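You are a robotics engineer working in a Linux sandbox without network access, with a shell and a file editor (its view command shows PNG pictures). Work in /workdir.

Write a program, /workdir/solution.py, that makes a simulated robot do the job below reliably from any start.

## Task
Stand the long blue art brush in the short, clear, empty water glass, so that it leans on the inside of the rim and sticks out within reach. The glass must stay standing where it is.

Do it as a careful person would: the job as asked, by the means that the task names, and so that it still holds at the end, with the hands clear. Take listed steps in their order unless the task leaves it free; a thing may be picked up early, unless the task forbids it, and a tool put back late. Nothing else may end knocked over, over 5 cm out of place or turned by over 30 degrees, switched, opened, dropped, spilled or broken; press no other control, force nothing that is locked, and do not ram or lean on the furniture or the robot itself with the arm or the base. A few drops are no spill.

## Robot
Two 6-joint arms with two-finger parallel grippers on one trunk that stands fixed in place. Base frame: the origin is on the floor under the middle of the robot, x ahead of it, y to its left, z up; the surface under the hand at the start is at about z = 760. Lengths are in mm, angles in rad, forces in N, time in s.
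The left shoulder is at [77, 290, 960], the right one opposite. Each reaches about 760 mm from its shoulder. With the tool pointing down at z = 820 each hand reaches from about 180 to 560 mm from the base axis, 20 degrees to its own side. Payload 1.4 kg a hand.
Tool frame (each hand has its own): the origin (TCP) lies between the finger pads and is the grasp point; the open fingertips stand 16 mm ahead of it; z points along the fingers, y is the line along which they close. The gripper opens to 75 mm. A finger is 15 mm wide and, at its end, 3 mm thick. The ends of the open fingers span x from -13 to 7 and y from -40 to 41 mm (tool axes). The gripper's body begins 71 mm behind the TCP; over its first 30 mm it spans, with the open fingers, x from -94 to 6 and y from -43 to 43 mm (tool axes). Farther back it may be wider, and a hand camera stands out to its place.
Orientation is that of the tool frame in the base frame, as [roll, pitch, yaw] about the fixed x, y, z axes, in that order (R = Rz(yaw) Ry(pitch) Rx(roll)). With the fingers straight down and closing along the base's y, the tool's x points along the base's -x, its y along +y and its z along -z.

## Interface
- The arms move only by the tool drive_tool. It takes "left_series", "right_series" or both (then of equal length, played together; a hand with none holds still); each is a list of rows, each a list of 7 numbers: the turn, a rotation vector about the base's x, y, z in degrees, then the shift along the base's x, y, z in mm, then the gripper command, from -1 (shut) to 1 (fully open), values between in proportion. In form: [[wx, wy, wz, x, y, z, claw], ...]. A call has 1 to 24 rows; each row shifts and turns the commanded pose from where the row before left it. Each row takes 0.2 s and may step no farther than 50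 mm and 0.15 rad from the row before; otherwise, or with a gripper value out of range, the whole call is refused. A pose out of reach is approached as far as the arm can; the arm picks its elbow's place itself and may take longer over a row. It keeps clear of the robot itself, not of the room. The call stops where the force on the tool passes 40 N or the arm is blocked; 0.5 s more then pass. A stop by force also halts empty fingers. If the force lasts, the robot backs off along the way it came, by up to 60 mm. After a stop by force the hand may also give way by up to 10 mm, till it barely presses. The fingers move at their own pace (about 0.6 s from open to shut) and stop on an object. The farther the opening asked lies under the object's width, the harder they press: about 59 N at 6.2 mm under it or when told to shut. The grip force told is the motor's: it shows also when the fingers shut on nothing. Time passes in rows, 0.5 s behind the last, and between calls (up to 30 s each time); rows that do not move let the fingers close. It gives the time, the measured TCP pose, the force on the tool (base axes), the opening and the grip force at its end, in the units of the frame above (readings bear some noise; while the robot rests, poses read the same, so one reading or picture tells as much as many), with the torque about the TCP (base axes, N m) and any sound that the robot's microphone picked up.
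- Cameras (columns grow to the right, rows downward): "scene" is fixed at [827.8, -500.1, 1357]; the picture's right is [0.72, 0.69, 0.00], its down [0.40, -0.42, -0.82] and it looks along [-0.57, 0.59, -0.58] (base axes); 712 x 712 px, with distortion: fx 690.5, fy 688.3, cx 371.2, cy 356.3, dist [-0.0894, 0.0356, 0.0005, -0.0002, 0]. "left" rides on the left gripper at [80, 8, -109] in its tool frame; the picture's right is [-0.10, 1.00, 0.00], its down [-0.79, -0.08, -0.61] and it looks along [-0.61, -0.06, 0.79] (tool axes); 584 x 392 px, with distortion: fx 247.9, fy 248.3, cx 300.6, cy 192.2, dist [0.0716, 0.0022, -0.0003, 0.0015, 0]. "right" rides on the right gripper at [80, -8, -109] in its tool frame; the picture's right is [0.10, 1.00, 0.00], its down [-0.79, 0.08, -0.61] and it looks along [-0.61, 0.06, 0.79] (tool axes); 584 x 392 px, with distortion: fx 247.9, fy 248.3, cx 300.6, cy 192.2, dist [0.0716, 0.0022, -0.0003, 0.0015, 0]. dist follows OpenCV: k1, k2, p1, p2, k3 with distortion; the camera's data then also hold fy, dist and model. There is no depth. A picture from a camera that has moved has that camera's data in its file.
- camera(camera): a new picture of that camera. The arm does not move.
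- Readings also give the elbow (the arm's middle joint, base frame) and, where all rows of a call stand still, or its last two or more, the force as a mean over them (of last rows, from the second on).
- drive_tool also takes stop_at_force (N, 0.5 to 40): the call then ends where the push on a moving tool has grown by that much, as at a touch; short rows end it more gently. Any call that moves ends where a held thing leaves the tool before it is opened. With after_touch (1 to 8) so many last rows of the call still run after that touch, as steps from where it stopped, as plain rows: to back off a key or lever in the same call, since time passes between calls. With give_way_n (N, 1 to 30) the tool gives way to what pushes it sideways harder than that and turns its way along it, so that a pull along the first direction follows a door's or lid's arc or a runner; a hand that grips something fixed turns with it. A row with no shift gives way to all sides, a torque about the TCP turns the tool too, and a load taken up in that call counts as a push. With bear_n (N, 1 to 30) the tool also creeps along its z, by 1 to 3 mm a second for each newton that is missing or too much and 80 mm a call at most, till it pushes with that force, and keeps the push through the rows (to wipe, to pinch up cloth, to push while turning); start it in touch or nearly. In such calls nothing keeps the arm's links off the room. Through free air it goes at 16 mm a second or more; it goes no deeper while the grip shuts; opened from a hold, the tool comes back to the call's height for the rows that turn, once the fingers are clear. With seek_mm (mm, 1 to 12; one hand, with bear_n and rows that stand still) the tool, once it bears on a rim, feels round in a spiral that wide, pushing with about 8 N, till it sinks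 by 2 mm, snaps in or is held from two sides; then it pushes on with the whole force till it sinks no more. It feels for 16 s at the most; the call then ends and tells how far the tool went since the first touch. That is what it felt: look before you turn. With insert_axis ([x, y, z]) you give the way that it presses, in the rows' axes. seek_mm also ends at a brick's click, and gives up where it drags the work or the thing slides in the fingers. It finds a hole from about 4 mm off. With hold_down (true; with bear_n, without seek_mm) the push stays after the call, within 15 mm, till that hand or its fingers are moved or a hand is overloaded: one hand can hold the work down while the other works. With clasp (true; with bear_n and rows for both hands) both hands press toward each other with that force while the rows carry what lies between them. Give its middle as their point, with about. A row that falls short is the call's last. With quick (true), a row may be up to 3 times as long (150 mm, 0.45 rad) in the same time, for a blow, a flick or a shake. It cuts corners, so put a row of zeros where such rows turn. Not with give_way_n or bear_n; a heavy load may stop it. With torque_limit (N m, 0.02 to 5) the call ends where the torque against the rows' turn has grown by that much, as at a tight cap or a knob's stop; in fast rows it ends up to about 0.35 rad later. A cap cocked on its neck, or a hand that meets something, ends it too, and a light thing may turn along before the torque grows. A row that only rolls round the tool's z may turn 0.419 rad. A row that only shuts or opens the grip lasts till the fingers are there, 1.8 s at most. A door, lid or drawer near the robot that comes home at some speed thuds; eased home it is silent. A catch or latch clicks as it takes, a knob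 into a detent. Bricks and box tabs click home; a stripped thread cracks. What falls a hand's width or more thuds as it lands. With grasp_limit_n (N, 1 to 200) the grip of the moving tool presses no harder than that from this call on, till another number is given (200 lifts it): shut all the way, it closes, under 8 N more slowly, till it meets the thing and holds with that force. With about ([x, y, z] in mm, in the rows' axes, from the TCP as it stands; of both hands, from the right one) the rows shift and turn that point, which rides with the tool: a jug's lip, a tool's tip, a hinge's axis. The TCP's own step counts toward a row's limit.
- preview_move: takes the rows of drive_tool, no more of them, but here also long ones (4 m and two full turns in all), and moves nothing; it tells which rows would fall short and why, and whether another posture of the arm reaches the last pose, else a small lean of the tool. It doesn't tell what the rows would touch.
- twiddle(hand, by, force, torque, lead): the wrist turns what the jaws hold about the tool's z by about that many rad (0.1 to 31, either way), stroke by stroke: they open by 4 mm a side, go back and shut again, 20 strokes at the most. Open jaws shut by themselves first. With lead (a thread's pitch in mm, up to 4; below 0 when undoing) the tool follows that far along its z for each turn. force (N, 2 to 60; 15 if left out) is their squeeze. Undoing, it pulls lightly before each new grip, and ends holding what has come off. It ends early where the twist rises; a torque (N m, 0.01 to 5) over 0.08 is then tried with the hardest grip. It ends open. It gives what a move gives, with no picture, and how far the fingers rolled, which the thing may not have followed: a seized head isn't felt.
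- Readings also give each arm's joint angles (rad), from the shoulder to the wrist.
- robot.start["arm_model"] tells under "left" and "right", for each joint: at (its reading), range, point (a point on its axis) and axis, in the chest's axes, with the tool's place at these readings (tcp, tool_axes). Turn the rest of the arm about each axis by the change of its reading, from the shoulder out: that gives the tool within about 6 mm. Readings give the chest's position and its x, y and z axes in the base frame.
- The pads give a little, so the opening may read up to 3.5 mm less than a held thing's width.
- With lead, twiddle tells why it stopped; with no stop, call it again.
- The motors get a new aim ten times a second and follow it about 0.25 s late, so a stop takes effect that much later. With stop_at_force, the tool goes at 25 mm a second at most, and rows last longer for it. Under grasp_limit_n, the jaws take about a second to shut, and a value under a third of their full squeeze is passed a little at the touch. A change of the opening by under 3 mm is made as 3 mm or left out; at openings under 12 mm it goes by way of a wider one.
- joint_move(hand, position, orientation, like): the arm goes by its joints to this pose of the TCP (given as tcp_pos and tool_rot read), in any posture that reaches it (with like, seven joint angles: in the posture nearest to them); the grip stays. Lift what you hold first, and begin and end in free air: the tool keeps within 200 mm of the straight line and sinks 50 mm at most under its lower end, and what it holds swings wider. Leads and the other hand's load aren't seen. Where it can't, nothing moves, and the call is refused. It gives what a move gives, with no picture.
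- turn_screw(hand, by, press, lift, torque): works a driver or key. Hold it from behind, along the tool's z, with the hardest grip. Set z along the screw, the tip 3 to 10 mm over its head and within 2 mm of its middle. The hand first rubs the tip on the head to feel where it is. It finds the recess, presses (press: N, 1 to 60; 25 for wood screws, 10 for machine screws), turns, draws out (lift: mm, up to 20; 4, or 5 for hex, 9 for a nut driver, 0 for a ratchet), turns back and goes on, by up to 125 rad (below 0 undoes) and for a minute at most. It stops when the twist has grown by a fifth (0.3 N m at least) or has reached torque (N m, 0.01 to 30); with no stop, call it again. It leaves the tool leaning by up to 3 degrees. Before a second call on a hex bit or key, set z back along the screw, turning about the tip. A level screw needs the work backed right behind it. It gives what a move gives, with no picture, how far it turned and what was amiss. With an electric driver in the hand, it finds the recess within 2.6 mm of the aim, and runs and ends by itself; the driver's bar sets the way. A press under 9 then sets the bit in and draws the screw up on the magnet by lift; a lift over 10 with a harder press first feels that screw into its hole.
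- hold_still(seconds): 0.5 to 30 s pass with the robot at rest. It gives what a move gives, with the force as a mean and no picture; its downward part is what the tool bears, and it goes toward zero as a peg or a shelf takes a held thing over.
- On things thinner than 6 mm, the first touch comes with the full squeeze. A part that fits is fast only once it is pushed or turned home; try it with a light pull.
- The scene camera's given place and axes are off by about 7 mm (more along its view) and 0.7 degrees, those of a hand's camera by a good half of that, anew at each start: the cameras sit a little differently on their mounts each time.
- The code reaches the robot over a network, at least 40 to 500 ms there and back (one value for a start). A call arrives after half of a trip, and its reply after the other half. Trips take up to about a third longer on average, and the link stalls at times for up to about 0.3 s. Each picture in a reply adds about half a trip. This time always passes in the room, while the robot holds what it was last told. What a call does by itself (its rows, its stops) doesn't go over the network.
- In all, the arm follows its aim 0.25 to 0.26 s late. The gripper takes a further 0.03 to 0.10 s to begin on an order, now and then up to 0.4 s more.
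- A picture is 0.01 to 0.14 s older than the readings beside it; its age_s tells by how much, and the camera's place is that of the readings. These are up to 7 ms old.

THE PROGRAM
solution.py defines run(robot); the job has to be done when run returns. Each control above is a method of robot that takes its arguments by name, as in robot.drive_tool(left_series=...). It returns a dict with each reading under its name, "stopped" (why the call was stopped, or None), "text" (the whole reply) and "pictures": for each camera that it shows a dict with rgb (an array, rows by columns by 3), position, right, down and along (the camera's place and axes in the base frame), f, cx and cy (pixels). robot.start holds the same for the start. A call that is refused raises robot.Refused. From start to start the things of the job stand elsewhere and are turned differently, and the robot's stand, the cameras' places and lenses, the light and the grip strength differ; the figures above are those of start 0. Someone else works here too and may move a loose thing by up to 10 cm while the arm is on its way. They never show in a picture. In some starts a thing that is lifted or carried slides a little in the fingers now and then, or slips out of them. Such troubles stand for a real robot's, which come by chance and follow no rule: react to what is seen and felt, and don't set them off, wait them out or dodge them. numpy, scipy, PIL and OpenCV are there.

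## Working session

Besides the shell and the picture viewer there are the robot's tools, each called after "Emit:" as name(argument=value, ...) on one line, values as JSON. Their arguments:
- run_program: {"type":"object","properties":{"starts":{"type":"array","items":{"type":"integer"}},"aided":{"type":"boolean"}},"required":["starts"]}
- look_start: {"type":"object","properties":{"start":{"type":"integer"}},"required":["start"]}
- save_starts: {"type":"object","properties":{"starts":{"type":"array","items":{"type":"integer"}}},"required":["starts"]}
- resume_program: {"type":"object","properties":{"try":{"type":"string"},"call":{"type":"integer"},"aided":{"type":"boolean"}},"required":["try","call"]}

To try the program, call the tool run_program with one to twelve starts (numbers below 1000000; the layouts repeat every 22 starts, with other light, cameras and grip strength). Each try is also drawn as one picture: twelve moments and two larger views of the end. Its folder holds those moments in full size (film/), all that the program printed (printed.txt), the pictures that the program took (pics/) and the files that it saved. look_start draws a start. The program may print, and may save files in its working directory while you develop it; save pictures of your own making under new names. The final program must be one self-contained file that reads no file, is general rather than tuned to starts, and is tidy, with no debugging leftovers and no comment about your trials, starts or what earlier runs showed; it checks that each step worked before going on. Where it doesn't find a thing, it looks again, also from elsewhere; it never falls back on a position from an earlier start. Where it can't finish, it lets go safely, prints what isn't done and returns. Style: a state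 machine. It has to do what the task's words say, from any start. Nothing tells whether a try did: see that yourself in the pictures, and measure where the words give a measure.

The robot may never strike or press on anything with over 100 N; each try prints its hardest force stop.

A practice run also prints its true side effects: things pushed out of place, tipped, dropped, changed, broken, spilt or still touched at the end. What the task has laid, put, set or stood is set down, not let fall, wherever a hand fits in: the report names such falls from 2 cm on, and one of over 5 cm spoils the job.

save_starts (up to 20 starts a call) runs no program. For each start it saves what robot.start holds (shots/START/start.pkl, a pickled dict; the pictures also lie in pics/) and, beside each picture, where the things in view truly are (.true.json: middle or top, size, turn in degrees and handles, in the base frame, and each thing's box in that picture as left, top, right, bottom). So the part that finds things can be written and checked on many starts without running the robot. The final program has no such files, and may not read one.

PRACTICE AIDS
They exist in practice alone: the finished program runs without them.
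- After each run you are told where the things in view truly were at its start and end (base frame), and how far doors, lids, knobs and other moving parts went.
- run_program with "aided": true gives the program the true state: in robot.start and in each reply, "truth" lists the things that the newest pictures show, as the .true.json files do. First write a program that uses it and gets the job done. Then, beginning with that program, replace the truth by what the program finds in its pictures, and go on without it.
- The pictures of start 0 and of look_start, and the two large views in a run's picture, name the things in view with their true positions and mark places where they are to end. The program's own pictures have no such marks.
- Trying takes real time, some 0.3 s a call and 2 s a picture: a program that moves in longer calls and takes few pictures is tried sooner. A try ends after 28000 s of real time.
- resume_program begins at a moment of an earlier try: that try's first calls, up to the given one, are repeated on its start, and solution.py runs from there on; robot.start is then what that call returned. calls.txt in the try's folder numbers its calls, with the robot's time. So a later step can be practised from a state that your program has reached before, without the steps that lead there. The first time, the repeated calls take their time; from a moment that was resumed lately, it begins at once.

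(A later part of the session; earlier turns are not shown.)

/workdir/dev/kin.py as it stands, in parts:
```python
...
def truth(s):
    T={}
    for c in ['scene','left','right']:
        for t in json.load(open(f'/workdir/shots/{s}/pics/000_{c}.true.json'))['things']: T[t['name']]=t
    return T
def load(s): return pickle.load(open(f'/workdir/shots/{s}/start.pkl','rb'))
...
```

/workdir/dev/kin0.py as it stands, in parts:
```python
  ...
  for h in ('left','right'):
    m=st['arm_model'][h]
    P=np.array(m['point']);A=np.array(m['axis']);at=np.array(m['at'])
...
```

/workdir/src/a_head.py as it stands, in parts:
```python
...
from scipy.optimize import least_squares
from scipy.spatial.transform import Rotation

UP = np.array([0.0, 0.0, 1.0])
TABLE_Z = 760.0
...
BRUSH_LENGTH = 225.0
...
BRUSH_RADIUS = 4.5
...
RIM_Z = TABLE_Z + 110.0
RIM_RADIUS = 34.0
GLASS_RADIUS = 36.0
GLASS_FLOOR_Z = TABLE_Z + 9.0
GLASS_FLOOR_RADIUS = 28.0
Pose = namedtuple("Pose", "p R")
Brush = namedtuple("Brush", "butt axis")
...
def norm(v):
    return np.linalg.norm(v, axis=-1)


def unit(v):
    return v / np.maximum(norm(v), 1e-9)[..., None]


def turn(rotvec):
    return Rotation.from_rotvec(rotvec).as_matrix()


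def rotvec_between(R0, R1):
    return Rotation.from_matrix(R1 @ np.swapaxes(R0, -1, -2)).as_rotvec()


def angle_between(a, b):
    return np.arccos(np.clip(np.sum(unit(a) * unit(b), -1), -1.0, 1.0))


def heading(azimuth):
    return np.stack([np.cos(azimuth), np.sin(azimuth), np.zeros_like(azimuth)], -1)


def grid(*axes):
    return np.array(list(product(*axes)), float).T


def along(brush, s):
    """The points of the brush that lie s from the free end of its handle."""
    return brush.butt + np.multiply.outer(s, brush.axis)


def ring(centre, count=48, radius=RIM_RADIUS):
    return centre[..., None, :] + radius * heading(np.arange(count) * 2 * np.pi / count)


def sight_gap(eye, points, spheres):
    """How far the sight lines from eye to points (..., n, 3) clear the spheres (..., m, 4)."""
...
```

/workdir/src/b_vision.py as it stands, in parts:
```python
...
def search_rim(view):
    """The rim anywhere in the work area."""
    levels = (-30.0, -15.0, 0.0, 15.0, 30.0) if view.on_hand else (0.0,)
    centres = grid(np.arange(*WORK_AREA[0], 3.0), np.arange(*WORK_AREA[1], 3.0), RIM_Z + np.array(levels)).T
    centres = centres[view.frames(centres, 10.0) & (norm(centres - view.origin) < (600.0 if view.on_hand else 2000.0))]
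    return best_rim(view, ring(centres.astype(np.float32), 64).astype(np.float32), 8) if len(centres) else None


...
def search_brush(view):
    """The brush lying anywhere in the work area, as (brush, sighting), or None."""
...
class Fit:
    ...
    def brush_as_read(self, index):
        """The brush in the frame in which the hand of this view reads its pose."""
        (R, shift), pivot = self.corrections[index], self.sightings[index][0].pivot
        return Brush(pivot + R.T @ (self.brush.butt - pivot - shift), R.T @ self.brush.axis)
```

```bash
cd /workdir && sed -i 's/^RIM_RADIUS = 34.0/RIM_RADIUS = 34.7/' src/a_head.py && cat > src/c_arm.py <<'E'

# --------------------------------------------------------------------- arm

FULL_OPENING = 75.0


def hand_spheres(opening):
    """Spheres (x, y, z, radius) in the tool frame that cover the fingers, the gripper and the camera."""
    fingers = []
    for z, radius, back in ((12, 4, -7), (4, 4.5, -14), (-6, 6, -22), (-18, 8, -34), (-32, 10.5, -50), (-48, 13, -82)):
        for x in np.linspace(6 - radius, back, 2 + int((6 - radius - back) / (1.5 * radius))):
            fingers += [(x, side * (opening / 2 + radius - 0.5), z, radius) for side in (-1, 1)]
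    body = [(x, y, -82, 22) for x in (-14, -44, -76) for y in (-34, 0, 34)]
    wrist = [(-44, 0, -110, 34), (-44, 0, -140, 34), (-44, 0, -170, 36)]
    camera = [(15, 0, -124, 10), (35, 0, -122, 10), (55, 0, -121, 10), (88, 0, -119, 22)]
    return np.array(fingers + body + wrist + camera, float)


CAMERA_SPHERES = 4
FINGER_SPHERES = len(hand_spheres(0.0)) - 16


class Arm:
    """Kinematics of one arm: a turret, three parallel joints, then wrist yaw and roll."""

    TURRET_TO_SHOULDER = 20.0
    UPPER_ARM = 264.0
    FOREARM = np.hypot(245.0, 60.0)
    FOREARM_KINK = np.arctan2(60.0, 245.0)
    WRIST_LINK = 74.0
    WRIST_IN_TOOL = np.array([-44.0, 0.0, -166.3])

    def __init__(self, side, start):
        model = start["arm_model"][side]
        self.side = side
        self.sign = 1.0 if side == "left" else -1.0
        self.turret = np.array(start["chest position"]) + (*model["point"][0][:2], 0.0)
        self.low, self.high = np.delete(np.array(model["range"]), 2, 0).T

    def joints(self, pose):
        """The joint angles for poses (..., ), and by how much the arm could still stretch there."""
        wrist = pose.p + pose.R @ self.WRIST_IN_TOOL - self.turret
        x, z = pose.R[..., 0], pose.R[..., 2]
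        azimuth = np.arctan2(wrist[..., 1], wrist[..., 0])
        outward, sideways = heading(azimuth), heading(azimuth + np.pi / 2)
        pitch = np.pi / 2 - np.arctan2(np.sum(z * outward, -1), -z[..., 2])
        yaw = np.arcsin(np.clip(np.sum(z * sideways, -1), -1.0, 1.0))
        under = -outward * np.sin(pitch)[..., None] - UP * np.cos(pitch)[..., None]
        roll = np.arctan2(np.sum(x * np.cross(z, under), -1), np.sum(x * under, -1))
        out = norm(wrist[..., :2]) - self.TURRET_TO_SHOULDER - self.WRIST_LINK * np.cos(pitch)
        rise = wrist[..., 2] + self.WRIST_LINK * np.sin(pitch)
        a, b, c = self.UPPER_ARM, self.FOREARM, np.hypot(out, rise)
        shoulder = np.pi / 2 - np.arctan2(rise, out) - np.arccos(np.clip((a * a + c * c - b * b) / (2 * a * c), -1, 1))
        elbow = np.pi + self.FOREARM_KINK - np.arccos(np.clip((a * a + b * b - c * c) / (2 * a * b), -1, 1))
        q = [-self.sign * azimuth, shoulder, elbow, pitch - shoulder - elbow + np.pi / 2,
             np.pi / 2 + self.sign * yaw, -self.sign * roll]
        return np.stack(q, -1), a + b - c

    def links(self, q):
        """Shoulder, elbow, wrist pitch and wrist yaw points, the wrist yaw axis and the tool's pose."""
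        azimuth = -self.sign * q[..., 0]
        outward, sideways = heading(azimuth), heading(azimuth + np.pi / 2)

        def sloping(dip):
            return outward * np.cos(dip)[..., None] - UP * np.sin(dip)[..., None]

        forearm_dip = q[..., 1] + q[..., 2] - np.pi / 2
        pitch = forearm_dip + q[..., 3]
        shoulder = self.turret + self.TURRET_TO_SHOULDER * outward
        elbow = shoulder + self.UPPER_ARM * sloping(q[..., 1] - np.pi / 2)
        knuckle = elbow + self.FOREARM * sloping(forearm_dip - self.FOREARM_KINK)
        wrist = knuckle + self.WRIST_LINK * sloping(pitch)
        yaw, roll = (self.sign * (q[..., 4] - np.pi / 2))[..., None], (-self.sign * q[..., 5])[..., None]
        z = sloping(pitch) * np.cos(yaw) + sideways * np.sin(yaw)
        under = sloping(pitch + np.pi / 2)
        x = under * np.cos(roll) + np.cross(z, under) * np.sin(roll)
        R = np.stack([x, np.cross(z, x), z], -1)
        return shoulder, elbow, knuckle, wrist, -under, Pose(wrist - R @ self.WRIST_IN_TOOL, R)

    def pose(self, q):
        return self.links(q)[-1]

    def slack(self, pose):
        """Room left to the nearest limit, in rad; 100 mm of stretch count as 1 rad."""
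        q, stretch = self.joints(pose)
        return np.minimum(np.minimum(q - self.low, self.high - q).min(-1), stretch / 100.0)

    def spheres(self, pose, opening):
        """Spheres that cover the hand, then the arm, at these poses."""
        hand = hand_spheres(opening)
        shoulder, elbow, knuckle, wrist, yaw_axis, _ = self.links(self.joints(pose)[0])
        parts = [(wrist + 45 * yaw_axis, 36), (wrist + 75 * yaw_axis, 36), (knuckle + 35 * yaw_axis, 36)]
        parts += [(knuckle + share * (elbow - knuckle), 44) for share in np.linspace(0, 1, 6)]
        parts += [(elbow + share * (shoulder - elbow), 44) for share in (0.25, 0.5, 0.75, 1.0)]
        centres = np.concatenate([pose.p[..., None, :] + hand[:, :3] @ np.swapaxes(pose.R, -1, -2),
                                  np.stack([centre for centre, _ in parts], -2)], -2)
        radii = np.r_[hand[:, 3], [radius for _, radius in parts]]
        return np.concatenate([centres, np.broadcast_to(radii[:, None], (*centres.shape[:-1], 1))], -1)


def glass_gap(spheres, glass):
    """How far the spheres (..., n, 4) stay from the glass, taken as a solid cylinder."""
    beside = norm(spheres[..., :2] - glass[:2]) - GLASS_RADIUS
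    above = spheres[..., 2] - RIM_Z
    outside = np.hypot(np.maximum(beside, 0), np.maximum(above, 0)) + np.minimum(np.maximum(beside, above), 0)
    return (outside - spheres[..., 3]).min(-1)


def table_gap(spheres):
    return (spheres[..., 2] - spheres[..., 3]).min(-1) - TABLE_Z


def spheres_gap(spheres, others):
    apart = norm(spheres[..., :, None, :3] - others[:, :3]) - spheres[..., :, None, 3] - others[:, 3]
    return apart.min((-1, -2))


def shifted(pose, shift):
    return Pose(pose.p + shift, pose.R)


def pick(poses, index):
    return Pose(poses.p[index], poses.R[index])


def to_tool(pose, brush):
    return Brush((brush.butt - pose.p) @ pose.R, brush.axis @ pose.R)


def to_base(pose, held):
    return Brush(pose.p + pose.R @ held.butt, pose.R @ held.axis)


def shortfall(value, wanted):
    """0 where the value is as wanted or more, rising to 1 where it is 0."""
    return np.maximum(1 - value / wanted, 0.0) ** 2

E
cat > src/d_plan.py <<'E'

# ---------------------------------------------------------------- planning

PINCH_OPENING = 34.0
RELEASE_OPENING = 46.0
PINCH_DEPTH = 11.5
HOVER_HEIGHT = 60.0
ENTRY_HEIGHT = 25.0
LEAN = np.radians(20.0)
GLASS_DEPTH = RIM_Z - GLASS_FLOOR_Z

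Grasp = namedtuple("Grasp", "bristles_down reach camera_down pitch roll")
Grasp.__doc__ = """Which end goes into the glass, how far from that end the fingers pinch, whether the hand's
camera is on the side of that end, and how the hand tilts along the brush (pitch) and about it (roll)."""


def lower_end(brush, bristles_down):
    """The end that goes into the glass, and the direction from there up the brush."""
    if bristles_down:
        return brush.butt + BRUSH_LENGTH * brush.axis, -brush.axis
    return brush.butt, brush.axis


def grasp_pose(brush, grasp):
    """The tool's pose for this grasp; its reach, pitch and roll may be arrays."""
    tip, up = lower_end(brush, grasp.bristles_down)
    x = unit((-up if grasp.camera_down else up) * (1, 1, 0))
    rolled = turn(np.multiply.outer(grasp.roll, x)) @ np.stack([x, np.cross(-UP, x), -UP], 1)
    pinch = tip + np.multiply.outer(grasp.reach, up)
    return Pose(pinch - PINCH_DEPTH * rolled[..., 2], rolled @ turn(np.multiply.outer(grasp.pitch, (0.0, -1.0, 0.0))))


def hover_pose(arm, pose, height=HOVER_HEIGHT):
    """Above the pose, drawn in toward the shoulder as far as the arm's length calls for."""
    inward = unit((arm.turret - pose.p) * (1, 1, 0))
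    raised = shifted(pose, height * UP)
    return shifted(raised, inward * np.clip(14.0 - arm.joints(raised)[1], 0.0, 20.0)[..., None])


def tip_offset(up, depth):
    """From the glass's axis to the tip, so that the part of the brush in the glass has most room all round."""
    slope = up * (1, 1, 0) / up[..., 2:]
    return -slope * np.clip(depth, 0.0, GLASS_DEPTH) * 0.47


def insertion_pose(R, held, bristles_down, glass, depth):
    """The tool's pose, turned as R, with the held brush's tip that far below the rim."""
    tip, up = lower_end(held, bristles_down)
    return Pose(glass + tip_offset(R @ up, depth) - depth * UP - R @ tip, R)


def leaning_turns(held, bristles_down, leans, step):
    """Orientations of the tool that make the held brush lean, to any side and with any twist about it."""
    up_in_tool = lower_end(held, bristles_down)[1]
    ahead = unit(UP - up_in_tool * up_in_tool[2])
    lean, azimuth, twist = grid(leans, np.arange(0, 2 * np.pi, step), np.radians(np.arange(-105, 106, 15)))
    up = heading(azimuth) * np.sin(lean)[:, None] + UP * np.cos(lean)[:, None]
    falling = heading(azimuth) * np.cos(lean)[:, None] - UP * np.sin(lean)[:, None]
    facing = falling * np.cos(twist)[:, None] + np.cross(up, falling) * np.sin(twist)[:, None]
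    in_tool = np.stack([up_in_tool, ahead, np.cross(up_in_tool, ahead)], 1)
    return np.stack([up, facing, np.cross(up, facing)], 2) @ in_tool.T, lean, twist


def sight_points(R, held, bristles_down, glass):
    """What the cameras need to see at the entry and at the end: the rim and the brush's lower part."""
    tip, up = lower_end(held, bristles_down)
    stretch = tip + np.outer((60.0, 80.0, 100.0) if bristles_down else (0.0, 40.0, 80.0), up)
    sights = []
    for depth in (-ENTRY_HEIGHT, GLASS_DEPTH):
        pose = insertion_pose(R, held, bristles_down, glass, depth)
        points = pose.p[..., None, :] + stretch @ np.swapaxes(R, -1, -2)
        sights.append((pose, np.concatenate([points, np.broadcast_to(ring(glass, 6), (*R.shape[:-2], 6, 3))], -2)))
    return sights


def insertion_costs(arm, R, held, bristles_down, glass, eyes):
    """The cost of inserting with each of these orientations; infinite where that can't be done."""
    entry, final = (insertion_pose(R, held, bristles_down, glass, depth) for depth in (-ENTRY_HEIGHT, GLASS_DEPTH))
    away = shifted(final, -30.0 * R[..., 2])
    slack = np.minimum.reduce([arm.slack(pose) for pose in (entry, final, away)])
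    costs = np.full(len(R), np.inf)
    able = np.flatnonzero(slack > 0.04)
    spheres = arm.spheres(pick(final, able), RELEASE_OPENING)
    room, height = glass_gap(spheres, glass), table_gap(spheres)
    cost = 4 * shortfall(slack[able], 0.3) + 6 * shortfall(room, 28.0) + 3 * shortfall(height, 80.0)
    for pose, points in sight_points(R[able], held, bristles_down, glass):
        for eye in eyes:
            cost += 1.5 * np.mean(sight_gap(eye, points, arm.spheres(pose, 9.0)) < 10.0, -1)
    costs[able] = np.where((room > 7.0) & (height > 30.0), cost, np.inf)
    return costs


def plan_insertion(arm, held, bristles_down, glass, eyes, near=None):
    """The best orientation to insert with, and its cost; near is an orientation to keep close to."""
    leans = np.radians((10.0, 15.0, 20.0)) if near is not None else np.radians((15.0, 20.0))
    R, lean, twist = leaning_turns(held, bristles_down, leans, np.radians(5.0 if near is not None else 10.0))
    liking = 8 * (LEAN - lean) + 0.25 * twist ** 2
    if near is not None:
        liking += 4 * norm(rotvec_between(near, R))
    costs = insertion_costs(arm, R, held, bristles_down, glass, eyes) + liking
    return R[costs.argmin()], costs.min()


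def carry_path(arm, start, goal, held, glass, opening=9.0):
    """Poses from start to goal, straight in the joints but raised over the glass and off the table; or None."""
    q0, q1 = arm.joints(start)[0], arm.joints(goal)[0]
    share = np.linspace(0.0, 1.0, 41)
    path = arm.pose(q0 + share[:, None] * (q1 - q0))
    spheres = arm.spheres(path, opening)
    if held:
        points = path.p[:, None] + along(held, np.linspace(0, BRUSH_LENGTH, 10)) @ np.swapaxes(path.R, 1, 2)
        spheres = np.concatenate([spheres, np.concatenate([points, np.full((41, 10, 1), BRUSH_RADIUS)], -1)], 1)
    beside = norm(spheres[..., :2] - glass[:2]) - spheres[..., 3] - GLASS_RADIUS
    floor = np.clip(RIM_Z + 30.0 - 4.0 * (beside - 25.0), TABLE_Z + 45.0, RIM_Z + 30.0)
    need = np.maximum((floor - spheres[..., 2] + spheres[..., 3]).max(1), 0.0)
    lift = (need - 12.0 * np.abs(np.subtract.outer(np.arange(41), np.arange(41)))).max(1)
    path = hover_pose(arm, path, lift[:, None])
    return path if arm.slack(path).min() > 0.0 else None


def grasp_options(arm, brush, glass):
    """For each way to pinch, the roll that costs least, as (cost, grasp)."""
    rolls = np.radians(np.arange(-28.0, 28.1, 2.0))
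    for bristles_down, camera_down, reach, pitch in product(
            (False, True), (False, True), (136.0, 148.0, 160.0), np.radians((-15.0, 0.0, 10.0, 20.0, 30.0, 40.0))):
        pose = grasp_pose(brush, Grasp(bristles_down, reach, camera_down, pitch, rolls))
        hover = hover_pose(arm, pose)
        slack = np.minimum(arm.slack(pose), arm.slack(hover))
        if slack.max() < 0.06:
            continue
        spheres = arm.spheres(pose, PINCH_OPENING)
        room = np.minimum(glass_gap(spheres, glass), glass_gap(arm.spheres(hover, PINCH_OPENING), glass))
        height = table_gap(spheres[:, FINGER_SPHERES:])
        cost = (4 * shortfall(slack, 0.22) + 6 * shortfall(room, 50.0) + 3 * shortfall(height, 45.0)
                + (rolls / 0.2) ** 2 + ((pitch - 0.2) / 0.5) ** 2 + ((reach - 148.0) / 20.0) ** 2 + 0.4 * bristles_down)
        cost[(slack < 0.06) | (room < 14.0) | (height < 15.0)] = np.inf
        if np.isfinite(cost.min()):
            yield cost.min(), Grasp(bristles_down, reach, camera_down, pitch, rolls[cost.argmin()])


def plan_job(arms, brush, glass, eye):
    """The arm and grasp that serve both the pick and the insertion best, or None."""
    options = [(cost, arm, grasp) for arm in arms for cost, grasp in grasp_options(arm, brush, glass)]
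    best, best_cost = None, np.inf
    for cost, arm, grasp in sorted(options, key=lambda option: option[0]):
        if cost >= best_cost:
            break
        pose = grasp_pose(brush, grasp)
        held = to_tool(pose, brush)
        R, insertion_cost = plan_insertion(arm, held, grasp.bristles_down, glass, [eye])
        if cost + insertion_cost < best_cost:
            entry = insertion_pose(R, held, grasp.bristles_down, glass, -ENTRY_HEIGHT)
            if carry_path(arm, hover_pose(arm, pose), entry, held, glass):
                best, best_cost = (arm, grasp, R), cost + insertion_cost
    return best


def plan_lookouts(arm, mount, glass, obstacles, sights, scene_eye):
    """Poses from which this arm's camera sees the insertion, best first.

    mount is the camera's pose in the tool frame, obstacles are spheres to keep
    clear of, and sights are pairs of spheres and the points to be seen past them.
    """
    azimuth, elevation, distance, aside = grid(
        np.radians(np.arange(0.0, 360.0, 12.0)), np.radians((28.0, 38.0, 48.0)), (260.0, 310.0, 370.0),
        np.radians((-34.0, -26.0, 26.0, 34.0)))
    back = heading(azimuth) * np.cos(elevation)[:, None] + UP * np.sin(elevation)[:, None]
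    eye = glass + distance[:, None] * back
    level = heading(azimuth - np.pi / 2)
    in_camera = unit(np.stack([np.tan(aside), np.full_like(aside, -0.2), np.ones_like(aside)], 1))
    right = unit(np.cross((0.0, 1.0, 0.0), in_camera))
    R = (np.stack([-back, level, np.cross(-back, level)], 2)
         @ np.stack([in_camera, right, np.cross(in_camera, right)], 1) @ mount.R.T)
    poses = Pose(eye - R @ mount.p, R)
    slack = arm.slack(poses)
    able = np.flatnonzero(slack > 0.1)
    poses, eye = pick(poses, able), eye[able]
    spheres = arm.spheres(poses, 0.0)
    room = spheres_gap(spheres[:, FINGER_SPHERES - 12:], obstacles)
    trunk_room = (spheres[:, :-4, 0] - spheres[:, :-4, 3])[:, :FINGER_SPHERES + 16].min(-1) - arm.turret[0]
    crossing = np.sin(angle_between((eye - glass) * (1, 1, 0), (scene_eye - glass) * (1, 1, 0)))
    cost = (2 * shortfall(slack[able], 0.3) + 6 * shortfall(room, 90.0) + 1.5 * (1 - crossing) ** 2
            + (distance[able] - 260.0) / 150.0 + ((elevation[able] - 0.66) / 0.3) ** 2 + 2 * shortfall(trunk_room, 110.0))
    for hiding, points in sights:
        cost += 3 * np.mean(sight_gap(eye, points, hiding) < 10.0, -1)
        cost += 3 * np.mean(sight_gap(scene_eye, points, spheres) < 25.0, -1)
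    cost[(room < 35.0) | (table_gap(spheres) < 140.0) | (trunk_room < 50.0)] = np.inf
    return [pick(poses, index) for index in np.argsort(cost) if np.isfinite(cost[index])]

E
cat > dev/t_plan.py <<'E'
import sys,time;sys.path.insert(0,'dev')
from kin import truth,load
exec(''.join(open(f'src/{n}.py').read() for n in('a_head','b_vision','c_arm','d_plan')))
np.set_printoptions(precision=1,suppress=True,linewidth=170)
for s in range(22):
    st=load(s);T=truth(s);t0=time.time()
    arms=[Arm(h,st) for h in('left','right')]
    for a in arms:
        P=Pose(np.array(st[a.side+'_tcp_pos']),Rotation.from_euler('xyz',st[a.side+'_tool_rot']).as_matrix())
        Q=a.pose(a.joints(P)[0]);assert norm(Q.p-P.p)<.01 and abs(Q.R-P.R).max()<1e-6
    G=np.array(T['brush water glass']['centre']);G[2]=870
    b=T['art brush'];u=heading(np.radians(b['yaw']));B=Brush(np.array(b['centre'])-u*112.5,u)
    eye=st['pictures']['scene']['position']
    arm,g,R=plan_job(arms,B,G,eye);t1=time.time()
    pose=grasp_pose(B,g);held=to_tool(pose,B)
    ic=plan_insertion(arm,held,g.bristles_down,G,[eye])[1]
    fin=insertion_pose(R,held,g.bristles_down,G,GLASS_DEPTH);ent=insertion_pose(R,held,g.bristles_down,G,-25)
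    up=R@lower_end(held,g.bristles_down)[1]
    other=arms[1] if arm is arms[0] else arms[0]
    c=st['pictures'][other.side];P=Pose(np.array(st[other.side+'_tcp_pos']),Rotation.from_euler('xyz',st[other.side+'_tool_rot']).as_matrix())
    mount=Pose((c['position']-P.p)@P.R,P.R.T@np.stack([c['right'],c['down'],c['along']],1))
    sights=[(arm.spheres(p,9.),pts) for p,pts in sight_points(R,held,g.bristles_down,G)]
    L=plan_lookouts(other,mount,G,np.concatenate([x for x,_ in sights]),sights,eye)
    e=L[0].p+L[0].R@mount.p-G
    print(s,arm.side,'bristle' if g.bristles_down else 'handle ','A' if g.camera_down else 'B',g.reach,'pitch %3.0f roll %3.0f'%(np.degrees(g.pitch),np.degrees(g.roll)),'slack %.2f'%arm.slack(pose),'room %3.0f'%glass_gap(arm.spheres(pose,34),G),
      '| ic %.2f lean %.0f az %4.0f slack %.2f %.2f room %.0f h %.0f tilt %.0f'%(ic,np.degrees(np.arccos(up[2])),np.degrees(np.arctan2(up[1],up[0])),arm.slack(ent),arm.slack(fin),glass_gap(arm.spheres(fin,46),G),table_gap(arm.spheres(fin,46)),np.degrees(np.arccos(-R[2,2]))),
      '| look',len(L),L[0].p,'az %.0f d %.0f'%(np.degrees(np.arctan2(e[1],e[0])),norm(e)),'t %.1f %.1f'%(t1-t0,time.time()-t1))
E
python3 dev/t_plan.py
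```

```text
0 left bristle B 160.0 pitch  20 roll   0 slack 0.93 room 291 | ic 0.31 lean 20 az   70 slack 0.36 0.40 room 26 h 93 tilt 61 | look 87 [ 403.6 -337.8 1003.5] az -96 d 310 t 0.1 0.2
1 left handle  B 160.0 pitch  30 roll  10 slack 1.14 room  35 | ic 0.32 lean 20 az   70 slack 0.30 0.35 room 31 h 116 tilt 47 | look 59 [ 500.6 -145.4 1003.9] az -84 d 310 t 0.2 0.1
2 left handle  A 148.0 pitch   0 roll  -4 slack 0.35 room  68 | ic 0.17 lean 20 az  -70 slack 0.64 0.90 room 31 h 75 tilt 76 | look 35 [ 564.8 -283.5  976.9] az -72 d 310 t 0.1 0.1
3 left bristle A 148.0 pitch  20 roll  20 slack 0.13 room  67 | ic 1.08 lean 20 az  -90 slack 0.37 0.33 room 36 h 42 tilt 90 | look 109 [ 332.7 -131.7  976.4] az -156 d 310 t 0.1 0.1
4 left handle  B 160.0 pitch  30 roll   0 slack 0.52 room  88 | ic 0.78 lean 20 az  180 slack 0.21 0.23 room 31 h 99 tilt 57 | look 114 [ 575.4 -222.5  973.1] az -108 d 260 t 0.1 0.1
5 left handle  A 148.0 pitch  10 roll   0 slack 0.46 room  78 | ic 0.29 lean 20 az    0 slack 0.41 0.37 room 35 h 64 tilt 80 | look 59 [ 448.  -274.9  975.9] az -84 d 310 t 0.2 0.1
6 right bristle B 160.0 pitch  20 roll   0 slack 0.79 room 127 | ic 0.55 lean 20 az  130 slack 0.50 0.55 room 25 h 101 tilt 57 | look 63 [489.8 -52.9 977. ] az 84 d 310 t 0.3 0.0
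7 left handle  A 148.0 pitch   0 roll   0 slack 0.72 room  56 | ic 0.07 lean 20 az -140 slack 0.38 0.36 room 31 h 82 tilt 73 | look 106 [ 431.5 -195.8 1003.9] az -96 d 310 t 0.2 0.1
8 left bristle B 160.0 pitch  20 roll   2 slack 0.80 room  47 | ic 0.26 lean 20 az   40 slack 0.29 0.35 room 25 h 114 tilt 51 | look 24 [ 559.6 -234.1 1004. ] az -72 d 370 t 0.2 0.1
9 left handle  A 148.0 pitch   0 roll  14 slack 0.17 room 132 | ic 0.07 lean 20 az -110 slack 0.85 0.81 room 31 h 82 tilt 73 | look 90 [ 557.1 -109.7  952.4] az -60 d 260 t 0.1 0.2
10 left handle  A 148.0 pitch  10 roll  -4 slack 0.37 room  94 | ic 0.28 lean 20 az  -80 slack 1.02 0.52 room 32 h 59 tilt 83 | look 74 [ 510.8 -250.7  976.7] az -72 d 310 t 0.2 0.1
11 left handle  A 160.0 pitch  20 roll   2 slack 0.32 room 113 | ic 0.33 lean 20 az    0 slack 0.58 0.46 room 34 h 53 tilt 90 | look 59 [ 567.  -205.4  975.8] az -72 d 310 t 0.2 0.1
12 left handle  A 148.0 pitch  10 roll  12 slack 0.19 room 205 | ic 0.28 lean 20 az -130 slack 0.49 0.45 room 32 h 59 tilt 83 | look 119 [ 471.1 -265.2 1003.8] az -96 d 310 t 0.2 0.1
13 left handle  A 148.0 pitch   0 roll   0 slack 0.17 room 124 | ic 0.24 lean 20 az -140 slack 0.49 0.46 room 31 h 82 tilt 73 | look 97 [ 437.4 -212.2  952.9] az -84 d 260 t 0.2 0.1
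14 left handle  A 148.0 pitch  10 roll   0 slack 0.48 room  95 | ic 0.49 lean 20 az    0 slack 0.87 0.52 room 34 h 63 tilt 81 | look 89 [ 355.2 -197.   976.1] az -120 d 310 t 0.2 0.1
15 left handle  A 148.0 pitch  20 roll   0 slack 0.41 room 130 | ic 0.86 lean 20 az   -0 slack 0.58 0.32 room 36 h 42 tilt 90 | look 62 [ 514.9 -196.7  975.4] az -84 d 310 t 0.2 0.1
16 left handle  A 148.0 pitch   0 roll   4 slack 0.20 room 199 | ic 0.02 lean 20 az -100 slack 0.81 0.77 room 31 h 86 tilt 71 | look 87 [ 516.9 -136.9  975.6] az -60 d 310 t 0.1 0.1
17 left handle  A 148.0 pitch  10 roll   0 slack 0.44 room  47 | ic 0.28 lean 20 az -120 slack 0.48 0.43 room 32 h 59 tilt 83 | look 110 [ 519.6 -128.8  975.7] az -72 d 310 t 0.1 0.2
18 left bristle B 160.0 pitch  20 roll   0 slack 0.87 room  69 | ic 0.22 lean 20 az   70 slack 0.43 0.49 room 25 h 101 tilt 57 | look 74 [ 492.3 -117.  1003.3] az -72 d 310 t 0.1 0.1
19 left bristle A 148.0 pitch   0 roll   0 slack 0.59 room  76 | ic 0.02 lean 20 az -110 slack 0.48 0.45 room 31 h 86 tilt 71 | look 96 [ 560.8 -128.5  976.4] az -72 d 310 t 0.2 0.1
20 left bristle A 148.0 pitch   0 roll   0 slack 0.17 room 115 | ic 0.07 lean 20 az -110 slack 0.79 0.75 room 31 h 82 tilt 73 | look 88 [557.8 -80.8 954. ] az -60 d 260 t 0.2 0.1
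21 left handle  B 160.0 pitch  20 roll   0 slack 1.07 room 174 | ic 0.31 lean 20 az   80 slack 0.48 0.49 room 26 h 93 tilt 61 | look 110 [ 457.2 -206.4 1003.8] az -84 d 310 t 0.1 0.1
```

```bash
cd /workdir && cat > src/e_rig.py <<'E'

# ------------------------------------------------------------------- robot

class Halted(Exception):
    """A move was stopped or refused, or ended far from its aim."""


class Rig:
    """The robot with its latest readings, and the pose and opening last asked of each hand."""

    def __init__(self, robot):
        self.robot = robot
        self.reading = dict(robot.start)
        self.arms = [Arm(side, robot.start) for side in ("left", "right")]
        self.aim = {arm: self.pose(arm) for arm in self.arms}
        self.opening = {arm: self.width(arm) for arm in self.arms}

    def pose(self, arm):
        return Pose(np.array(self.reading[arm.side + "_tcp_pos"], float),
                    Rotation.from_euler("xyz", self.reading[arm.side + "_tool_rot"]).as_matrix())

    def width(self, arm):
        return float(self.reading[arm.side + "_gripper_width"])

    def spheres(self, arm):
        return arm.spheres(self.pose(arm), self.width(arm))

    def other(self, arm):
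        return self.arms[1 - self.arms.index(arm)]

    def mount(self, arm):
        """The pose of the hand's camera in the tool frame."""
        start = self.robot.start
        picture = start["pictures"][arm.side]
        R = Rotation.from_euler("xyz", start[arm.side + "_tool_rot"]).as_matrix()
        axes = np.stack([picture["right"], picture["down"], picture["along"]], 1)
        return Pose((np.array(picture["position"]) - start[arm.side + "_tcp_pos"]) @ R, R.T @ axes)

    def look(self, arm=None):
        """A new view from this arm's camera, or else from the scene camera."""
        name = arm.side if arm else "scene"
        picture = self.robot.camera(camera=name)["pictures"][name]
        parts = [self.spheres(each) for each in self.arms]
        if arm:
            parts[self.arms.index(arm)] = self.spheres(arm)[:FINGER_SPHERES + BODY_SPHERES]
        return View(picture, np.concatenate(parts), self.pose(arm).p if arm else None)

    def drive(self, arm, rows):
        for first in range(0, len(rows), 24):
            try:
                reply = self.robot.drive_tool(**{arm.side + "_series": rows[first:first + 24]})
            except self.robot.Refused as refusal:
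                self.aim[arm] = self.pose(arm)
                raise Halted(str(refusal)) from None
            self.reading.update(reply)
            if reply["stopped"]:
                self.aim[arm] = self.pose(arm)
                raise Halted(reply["stopped"])

    def follow(self, arm, path, pace=25.0, opening=None):
        """Go through the poses of the path at about pace mm a row, easing in and out."""
        if opening is not None:
            self.opening[arm] = opening
        p = np.vstack([self.aim[arm].p, path.p])
        R = np.concatenate([[self.aim[arm].R], path.R.reshape(-1, 3, 3)])
        effort = np.maximum(norm(np.diff(p, axis=0)), 280.0 * norm(rotvec_between(R[:-1], R[1:]))) / pace + 1e-6
        effort = np.r_[0.0, np.cumsum(effort)]
        speed = np.r_[0.5, np.ones(int(effort[-1])), 0.5]
        marks = np.r_[0.0, np.cumsum(speed)] * effort[-1] / speed.sum()
        p = np.stack([np.interp(marks, effort, column) for column in p.T], 1)
        R = Slerp(effort, Rotation.from_matrix(R))(np.minimum(marks, effort[-1])).as_matrix()
        claw = np.full(len(speed), 2 * self.opening[arm] / FULL_OPENING - 1)
        self.aim[arm] = Pose(p[-1], R[-1])
        self.drive(arm, np.c_[np.degrees(rotvec_between(R[:-1], R[1:])), np.diff(p, axis=0), claw].tolist())
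        if norm(self.pose(arm).p - p[-1]) > 45.0:
            self.aim[arm] = self.pose(arm)
            raise Halted("the hand fell short of its aim")

    def nudge(self, arm, target, pace=12.0):
        """Move the aim by what the read pose lacks to the target, which makes up for the joints' friction."""
        now, aim = self.pose(arm), self.aim[arm]
        lead = aim.p - now.p
        lead *= min(1.0, 16.0 / max(norm(lead), 1e-6))
        self.follow(arm, Pose(target.p + lead, target.R @ now.R.T @ aim.R), pace)

    def settle(self, arm, target, pace=12.0, tolerance=2.0):
        for _ in range(3):
            self.nudge(arm, target, pace)
            if norm(self.pose(arm).p - target.p) < tolerance:
                break

    def grip(self, arm, opening, rows=1):
        """Open or shut the fingers to this width, over so many rows, and let them get there."""
        widths = np.r_[np.linspace(self.width(arm), opening, rows + 1)[1:], opening, opening]
        self.opening[arm] = opening
        self.drive(arm, [[0.0] * 6 + [float(np.clip(2 * width / FULL_OPENING - 1, -1, 1))] for width in widths])

E
cat > src/f_job.py <<'E'

# ----------------------------------------------------------- state machine

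def brush_spheres(brush, count=16):
    return np.c_[along(brush, np.linspace(0.0, BRUSH_LENGTH, count)), np.full(count, BRUSH_RADIUS)]


def glass_room(brush, bristles_down, glass):
    """How deep the tip is below the rim, and how much room the brush has at its tip and at the rim."""
    tip, up = lower_end(brush, bristles_down)
    depth = RIM_Z - tip[2]
    wall = np.interp(depth, (0.0, GLASS_DEPTH), (RIM_RADIUS - 1.5, GLASS_FLOOR_RADIUS))
    crossing = tip + up * max(depth, 0.0) / max(up[2], 0.1)
    return depth, wall - 1.5 - norm((tip - glass)[:2]), RIM_RADIUS - 1.5 - BRUSH_RADIUS - norm((crossing - glass)[:2])


class Job:
    """Each state is a method that does one step, checks it and returns the next state, or None at the end."""

    MOST_STEPS = 70

    def __init__(self, robot):
        self.rig = Rig(robot)
        self.scene_eye = np.array(robot.start["pictures"]["scene"]["position"], float)
        self.brush = self.glass = self.held = None
        self.arm = self.grasp = self.insertion_turn = None
        self.picked_at = None
        self.lookouts = []
        self.trouble = "the job was not begun"

    def run(self):
        state = self.survey
        for _ in range(self.MOST_STEPS):
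            print(state.__name__)
            try:
                state = state()
            except Halted as halt:
                self.trouble = f"a move was halted: {halt}"
                print(self.trouble)
                state = self.recover
            if state is None:
                return
        self.give_up()

    # -- states

    def survey(self):
        """Find the glass and the lying brush, from ever more places."""
        rim = handle = None
        for view in self.vantages():
            if rim is None and (found := search_rim(view)):
                rim = (view, None, found)
            if handle is None and (found := search_brush(view)):
                guess, handle = found[0], (view, found[1], None)
            if rim and handle:
                sightings = [(view, handle[1], rim[2])] if rim[0] is handle[0] else [rim, handle]
                fit = Fit(sightings, guess, rim[2].centre * (1, 1, 0) + RIM_Z * UP, True, (40.0, 0.3))
                self.brush, self.glass = fit.brush, fit.glass
                return self.plan
        self.trouble = "the glass was not found" if rim is None else "the brush was not found on the table"
        return self.give_up

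    def plan(self):
        plan = plan_job(self.rig.arms, self.brush, self.glass, self.scene_eye)
        if plan is None:
            self.trouble = "neither hand can take the brush where it lies and reach the glass with it"
            return self.give_up
        self.arm, self.grasp, self.insertion_turn = plan
        pose = grasp_pose(self.brush, self.grasp)
        self.choose_lookouts(to_tool(pose, self.brush), pose)
        return self.post_lookout

    def post_lookout(self):
        """Bring the free hand to where its camera sees the rim."""
        if not self.lookouts:
            self.trouble = "the free hand has no place from which it sees the glass"
            return self.give_up
        watcher, lookout = self.rig.other(self.arm), self.lookouts[0]
        if norm(lookout.p - self.rig.aim[watcher].p) > 1.0:
            self.travel(watcher, lookout, 0.0)
        views = [self.rig.look(), self.rig.look(watcher)]
        if not self.find_glass(views[0]):
            return self.plan
        if see_rim(views[1], self.glass) is None:
            self.lookouts = [each for each in self.lookouts if norm(each.p - lookout.p) > 70.0]
            return self.post_lookout
        return self.insert if self.held else self.approach

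    def approach(self):
        """Hover over the brush and check that it, and the glass, are still as planned."""
        self.travel(self.arm, hover_pose(self.arm, grasp_pose(self.brush, self.grasp)), PINCH_OPENING)
        views = [self.rig.look(self.arm), self.rig.look()]
        if not self.find_glass(views[1]):
            return self.step_back
        return self.descend if self.find_lying_brush(views, 30.0) else self.step_back

    def descend(self):
        """Straddle the brush, with a look on the way down and another when the fingertips touch the table."""
        rig, arm = self.rig, self.arm
        rig.settle(arm, shifted(grasp_pose(self.brush, self.grasp), 22.0 * UP), tolerance=4.0)
        if not self.find_lying_brush([rig.look(arm)], 15.0):
            return self.step_back
        target = grasp_pose(self.brush, self.grasp)
        rig.settle(arm, shifted(target, 16.0 * UP), tolerance=3.0)
        self.touch_down(target)
        if not self.find_lying_brush([rig.look(arm)], 12.0):
            return self.step_back
        pinch = to_tool(rig.pose(arm), self.brush)
        tip, up = lower_end(pinch, self.grasp.bristles_down)
        if abs((tip + self.grasp.reach * up)[1]) > PINCH_OPENING / 2 - BRUSH_RADIUS:
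            return self.step_back
        return self.pinch

    def pinch(self):
        """Shut the fingers and lift; the opening tells whether the brush came along."""
        rig, arm = self.rig, self.arm
        held = to_tool(rig.pose(arm), self.brush)
        rig.grip(arm, 0.0, rows=4)
        self.picked_at = rig.pose(arm)
        axis = unit(held.axis * (1, 0, 1))
        self.held = Brush(held.butt * (1, 0, 1), axis)
        if self.holding():
            rig.follow(arm, hover_pose(arm, self.picked_at), pace=12.0)
        return self.carry if self.holding() else self.recover

    def carry(self):
        """Turn the brush upright on the way to a place over the glass."""
        rig, arm = self.rig, self.arm
        entry = insertion_pose(self.insertion_turn, self.held, self.grasp.bristles_down, self.glass, -ENTRY_HEIGHT)
        path = carry_path(arm, rig.aim[arm], hover_pose(arm, entry, 15.0), self.held, self.glass)
        if path is None:
            self.trouble = "there is no way to carry the brush to the glass"
            return self.put_back
        rig.follow(arm, path, pace=20.0)
        return self.insert if self.holding() else self.recover

    def insert(self):
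        """Lower the brush in stages, measuring it against the rim before each, till its tip is on the glass's floor."""
        rig, arm, bristles_down = self.rig, self.arm, self.grasp.bristles_down
        for _ in range(12):
            if not self.holding():
                return self.recover
            if not self.find_held_brush():
                return self.reconsider
            pose = rig.pose(arm)
            brush = to_base(pose, self.held)
            depth, tip_room, rim_room = glass_room(brush, bristles_down, self.glass)
            tip, up = lower_end(brush, bristles_down)
            lean = angle_between(up, UP)
            astray = norm((tip - self.glass - tip_offset(up, depth))[:2])
            if depth > GLASS_DEPTH - 3.0 and min(tip_room, rim_room) > -3.0:
                return self.release
            R = pose.R
            if abs(lean - LEAN) > np.radians(3.0):
                upright = turn(unit(np.cross(UP, up)) * (LEAN - lean)) @ R
                if arm.slack(insertion_pose(upright, self.held, bristles_down, self.glass, depth)) > 0.03:
                    R = upright
            if astray > (8.0 if depth < 0 else 5.0) and depth < GLASS_DEPTH - 3.0:
                stage = max(depth + 6.0, -ENTRY_HEIGHT) if depth > 0 else -ENTRY_HEIGHT
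            else:
                stage = next((d for d in (35.0, GLASS_DEPTH - 14.0) if d > depth + 12.0), GLASS_DEPTH)
            target = insertion_pose(R, self.held, bristles_down, self.glass, min(stage, GLASS_DEPTH))
            rig.settle(arm, target, pace=8.0, tolerance=2.0 if stage > 50.0 else 4.0)
        self.trouble = "the brush could not be brought to the floor of the glass"
        return self.reconsider

    def release(self):
        """Let the brush settle against the rim, and draw the hand away from it."""
        self.brush, self.held = to_base(self.rig.pose(self.arm), self.held), None
        self.rig.grip(self.arm, RELEASE_OPENING, rows=6)
        self.withdraw()
        return self.verify

    def verify(self):
        """See whether the brush stands in the glass."""
        if self.brush_stands():
            print("Done: the brush stands in the glass and leans on the rim.")
            return None
        self.trouble = "the brush was not seen standing in the glass"
        return self.survey

    def reconsider(self):
        """The brush or the glass is not seen as expected: rise, look for the glass and plan the insertion anew."""
        rig, arm = self.rig, self.arm
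        depth = glass_room(to_base(rig.pose(arm), self.held), self.grasp.bristles_down, self.glass)[0]
        if depth > -ENTRY_HEIGHT:
            rig.follow(arm, insertion_pose(rig.aim[arm].R, self.held, self.grasp.bristles_down, self.glass,
                                           -ENTRY_HEIGHT - 15.0), pace=10.0)
        return self.put_back

    def put_back(self):
        """Lay the held brush where it was taken from."""
        rig, arm = self.rig, self.arm
        path = carry_path(arm, rig.aim[arm], hover_pose(arm, self.picked_at), self.held, self.glass)
        if path is not None:
            rig.follow(arm, path, pace=20.0)
            self.touch_down(self.picked_at)
        self.held = None
        rig.grip(arm, PINCH_OPENING, rows=3)
        return self.step_back

    def step_back(self):
        """Lift the empty hand off the table and find everything anew."""
        self.rig.follow(self.arm, hover_pose(self.arm, self.rig.pose(self.arm), self.rise_needed(self.arm)))
        return self.survey

    def recover(self):
        """After a halted move or a lost brush."""
        if self.arm is None:
            return self.survey
        if self.holding():
            return self.reconsider
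        self.held = None
        self.rig.grip(self.arm, PINCH_OPENING)
        return self.step_back

    def give_up(self):
        print(f"Not done: {self.trouble}.")
        return None

    # -- moves

    def rise_needed(self, arm):
        return max(RIM_Z + 60.0 - self.rig.pose(arm).p[2], 0.0)

    def travel(self, arm, goal, opening):
        """Take an empty hand to the goal, over the glass and the things on the table."""
        path = carry_path(arm, self.rig.aim[arm], goal, None, self.glass, FULL_OPENING)
        if path is None:
            raise Halted("no free way leads there")
        self.rig.follow(arm, path, pace=30.0, opening=opening)

    def touch_down(self, target):
        """Go down to the target and on till the table stops the hand, so that it rests there lightly."""
        rig, arm = self.rig, self.arm
        rig.nudge(arm, shifted(target, -3.0 * UP), pace=5.0)
        for _ in range(8):
            height = rig.pose(arm).p[2]
            rig.follow(arm, shifted(rig.aim[arm], -5.0 * UP), pace=5.0)
            if height - rig.pose(arm).p[2] < 1.5:
                return
        raise Halted("the fingertips found no table")

    def withdraw(self):
        """Back the open fingers off the standing brush, then go where the hand is farthest from it."""
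        rig, arm = self.rig, self.arm
        clear = shifted(rig.aim[arm], -30.0 * rig.aim[arm].R[:, 2])
        rig.follow(arm, clear, pace=8.0)
        azimuth, elevation, length = grid(np.radians(np.arange(0, 360, 20)), np.radians((0, 25, 50, 75)), (60.0, 110.0))
        ways = (heading(azimuth) * np.cos(elevation)[:, None] + UP * np.sin(elevation)[:, None]) * length[:, None]
        steps = clear.p + ways[:, None] * np.array([0.15, 0.3, 0.5, 0.75, 1.0])[:, None]
        poses = Pose(steps, np.broadcast_to(clear.R, (*steps.shape, 3)))
        spheres = arm.spheres(poses, RELEASE_OPENING)
        gap = np.minimum(spheres_gap(spheres, brush_spheres(self.brush)), glass_gap(spheres, self.glass))
        gap = np.minimum(gap, spheres_gap(spheres, rig.spheres(rig.other(arm))))
        merit = np.where(arm.slack(poses).min(1) > 0.02, gap.min(1) + gap.mean(1), -np.inf)
        if np.isfinite(merit.max()):
            rig.follow(arm, shifted(clear, ways[merit.argmax()]), pace=15.0)

    def choose_lookouts(self, held, pick_pose):
        rig, arm = self.rig, self.arm
        watcher = rig.other(arm)
        sights = [(arm.spheres(pose, 9.0), points)
                  for pose, points in sight_points(self.insertion_turn, held, self.grasp.bristles_down, self.glass)]
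        entry = insertion_pose(self.insertion_turn, held, self.grasp.bristles_down, self.glass, -ENTRY_HEIGHT)
        path = carry_path(arm, hover_pose(arm, pick_pose), entry, held, self.glass)
        swept = [arm.spheres(pick(path, k), 9.0)[FINGER_SPHERES - 12:] for k in range(0, 41, 8)]
        swept += [brush_spheres(to_base(pick(path, k), held), 6) for k in range(0, 41, 4)]
        obstacles = np.concatenate([*swept, sights[1][0], rig.spheres(arm)])
        self.lookouts = plan_lookouts(watcher, rig.mount(watcher), self.glass, obstacles, sights, self.scene_eye)

    # -- looking

    def vantages(self):
        """Views of the table: first without moving, then from other places."""
        rig = self.rig
        yield rig.look()
        for arm in rig.arms:
            yield rig.look(arm)

    def holding(self):
        return self.held is not None and 2.0 < self.rig.width(self.arm) < 13.0

    def find_glass(self, view):
        """False if this view shows that the glass has moved; its new place is then noted."""
        rim = see_rim(view, self.glass) or search_rim(view)
        if rim is None or norm((rim.centre - self.glass)[:2]) < 22.0:
            return True
        self.glass = rim.centre * (1, 1, 0) + RIM_Z * UP
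        return False

    def find_lying_brush(self, views, band):
        """Refine where the brush lies as the hand reads it; False unless the hand's camera shows it within band."""
        sightings = [(view, see_brush(view, self.brush, band + 10.0 * (not view.on_hand), 50.0), None) for view in views]
        if sightings[0][1] is None:
            return False
        fit = Fit(sightings, self.brush, self.glass, True, (band / 2, 0.1))
        brush = fit.brush_as_read(0)
        moved = norm(along(brush, np.array([0.0, BRUSH_LENGTH])) - along(self.brush, np.array([0.0, BRUSH_LENGTH])))
        if fit.misfit > 8.0 or moved.max() > band + 15.0:
            return False
        self.brush = brush
        return True

    def find_standing_brush(self, guess, band):
        """Fit brush and glass to a scene picture and one from the free hand; None unless both show both."""
        views = [self.rig.look(), self.rig.look(self.rig.other(self.arm))]
        sightings = []
        for view in views:
            rim = see_rim(view, self.glass)
            offset = rim.centre - self.glass if rim else 0.0
            sightings.append((view, see_brush(view, Brush(guess.butt + offset, guess.axis), band), rim))
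        if not all(handle and rim for _, handle, rim in sightings):
            return None
        fit = Fit(sightings, guess, self.glass, False, (band / 2, band / 200.0))
        return fit if fit.misfit < 8.0 else None

    def find_held_brush(self):
        """Measure where the brush sits in the fingers and where the glass is."""
        pose = self.rig.pose(self.arm)
        fit = self.find_standing_brush(to_base(pose, self.held), 30.0)
        if fit:
            self.held, self.glass = to_tool(pose, fit.brush), fit.glass
        return fit is not None

    def brush_stands(self):
        fit = self.find_standing_brush(self.brush, 40.0)
        if fit is None:
            return False
        depth, tip_room, rim_room = glass_room(fit.brush, self.grasp.bristles_down, fit.glass)
        return depth > GLASS_DEPTH - 15.0 and tip_room > -8.0 and abs(rim_room) < 8.0


def run(robot):
    Job(robot).run()
E
sed -i 's/^from scipy.spatial.transform import Rotation$/from scipy.spatial.transform import Rotation, Slerp/' src/a_head.py
python3 - <<'E'
p='/workdir/src/c_arm.py';s=open(p).read()
s=s.replace("CAMERA_SPHERES = 4\nFINGER_SPHERES = len(hand_spheres(0.0)) - 16","BODY_SPHERES = 9\nFINGER_SPHERES = len(hand_spheres(0.0)) - 16")
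open(p,'w').write(s)
E
cat > src/z_debug.py <<'E'


# ---- dev hook
import pickle as _pk
np.set_printoptions(precision=1,suppress=True,linewidth=200)
_LOG=[];_TR={};_N=[0]
def _truth():
    b=_TR.get('art brush');g=_TR.get('brush water glass')
    return b,g
class _Spy:
    def __init__(s,r): s._r=r;s.start=r.start;s.Refused=r.Refused;s._note(r.start)
    def _note(s,rep):
        for t in rep.get('truth') or []: _TR[t['name']]=t
    def __getattr__(s,n):
        f=getattr(s._r,n)
        def g(**k):
            rep=f(**k);s._note(rep);_N[0]+=1
            if n=='drive_tool':
                h='left' if 'left_series' in k else 'right'
                J=_JOB[0];arm=J.rig.arms[h=='right']
                print('   #%d %s rows %d t %.1f'%(_N[0],h,len(k[h+'_series']),rep['clock']),'p',np.array(rep[h+'_tcp_pos']),'lag',np.array(rep[h+'_tcp_pos'])-J.rig.aim[arm].p,'F',rep[h+'_wrist_force'],'w',rep[h+'_gripper_width'],rep['stopped'] or '',[l for l in rep['text'].split('\n') if 'sound' in l or 'short' in l] or '')
            return rep
        return g
_JOB=[None]
_View=View
class View(_View):
    def __init__(s,pic,sph,tcp=None):
        _View.__init__(s,pic,sph,tcp);s.n=_N[0]
        _LOG.append(('view',s.n,{k:v for k,v in pic.items() if k!='rgb'},sph,tcp,dict(_TR)))
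_see_brush=see_brush
def see_brush(view,guess,*a,**k):
    r=_see_brush(view,guess,*a,**k)
    _LOG.append(('see_brush',view.n,tuple(guess),a,k))
    print('     brush #%d'%view.n,'hand' if view.on_hand else 'scene',r and (np.array(r.span),list(r.marks),int(r.strength)));return r
_see_rim=see_rim
def see_rim(view,glass):
    r=_see_rim(view,glass);_LOG.append(('see_rim',view.n,glass))
    print('     rim #%d'%view.n,'hand' if view.on_hand else 'scene',r and ('%.2f'%r.cover,r.centre-glass));return r
_Fit=Fit
class Fit(_Fit):
    def __init__(s,*a,**k):
        _Fit.__init__(s,*a,**k)
        c=along(s.brush,112.5)
        print('     FIT mis %.1f'%s.misfit,'mid',c,'d',c-along(s.guess,112.5),'dang %.1f'%np.degrees(angle_between(s.brush.axis,s.guess.axis)),'glass',s.glass[:2],'corr',[(np.degrees(Rotation.from_matrix(R).as_rotvec()),t) for R,t in s.corrections])
        b,g=_truth()
        if not s.lying:
            bd=_JOB[0].grasp.bristles_down
            print('       room',np.array(glass_room(s.brush,bd,s.glass)),'lean %.1f az %.0f'%(np.degrees(np.arccos(abs(s.brush.axis[2]))),np.degrees(np.arctan2(s.brush.axis[1],s.brush.axis[0]))))
        if b and g:
            print('       TRUE',b['centre'],b['yaw'],b['tilt'],b['size'],b['foot_top_z'],g['centre'][:2],'rel err',(c-s.glass*(1,1,0))-(np.array(b['centre'])-np.array(g['centre'])*(1,1,0)))
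_plan_job=plan_job
def plan_job(*a,**k):
    r=_plan_job(*a,**k)
    if r: print('     PLAN',r[0].side,r[1]._replace(pitch=round(np.degrees(r[1].pitch)),roll=round(np.degrees(r[1].roll))))
    return r
def run(robot):
    J=Job(_Spy(robot));_JOB[0]=J
    try: J.run()
    finally: _pk.dump(_LOG,open('log.pkl','wb'))
E
cat > dev/build.sh <<'E'
#!/bin/bash
cd /workdir
cat src/a_head.py src/b_vision.py src/c_arm.py src/d_plan.py src/e_rig.py src/f_job.py > solution.py
[ "$1" = dbg ] && cat src/z_debug.py >> solution.py
python3 -c "import ast;ast.parse(open('solution.py').read())"; wc -l solution.py
E
chmod +x dev/build.sh; dev/build.sh dbg
```

```text
1203 solution.py
```

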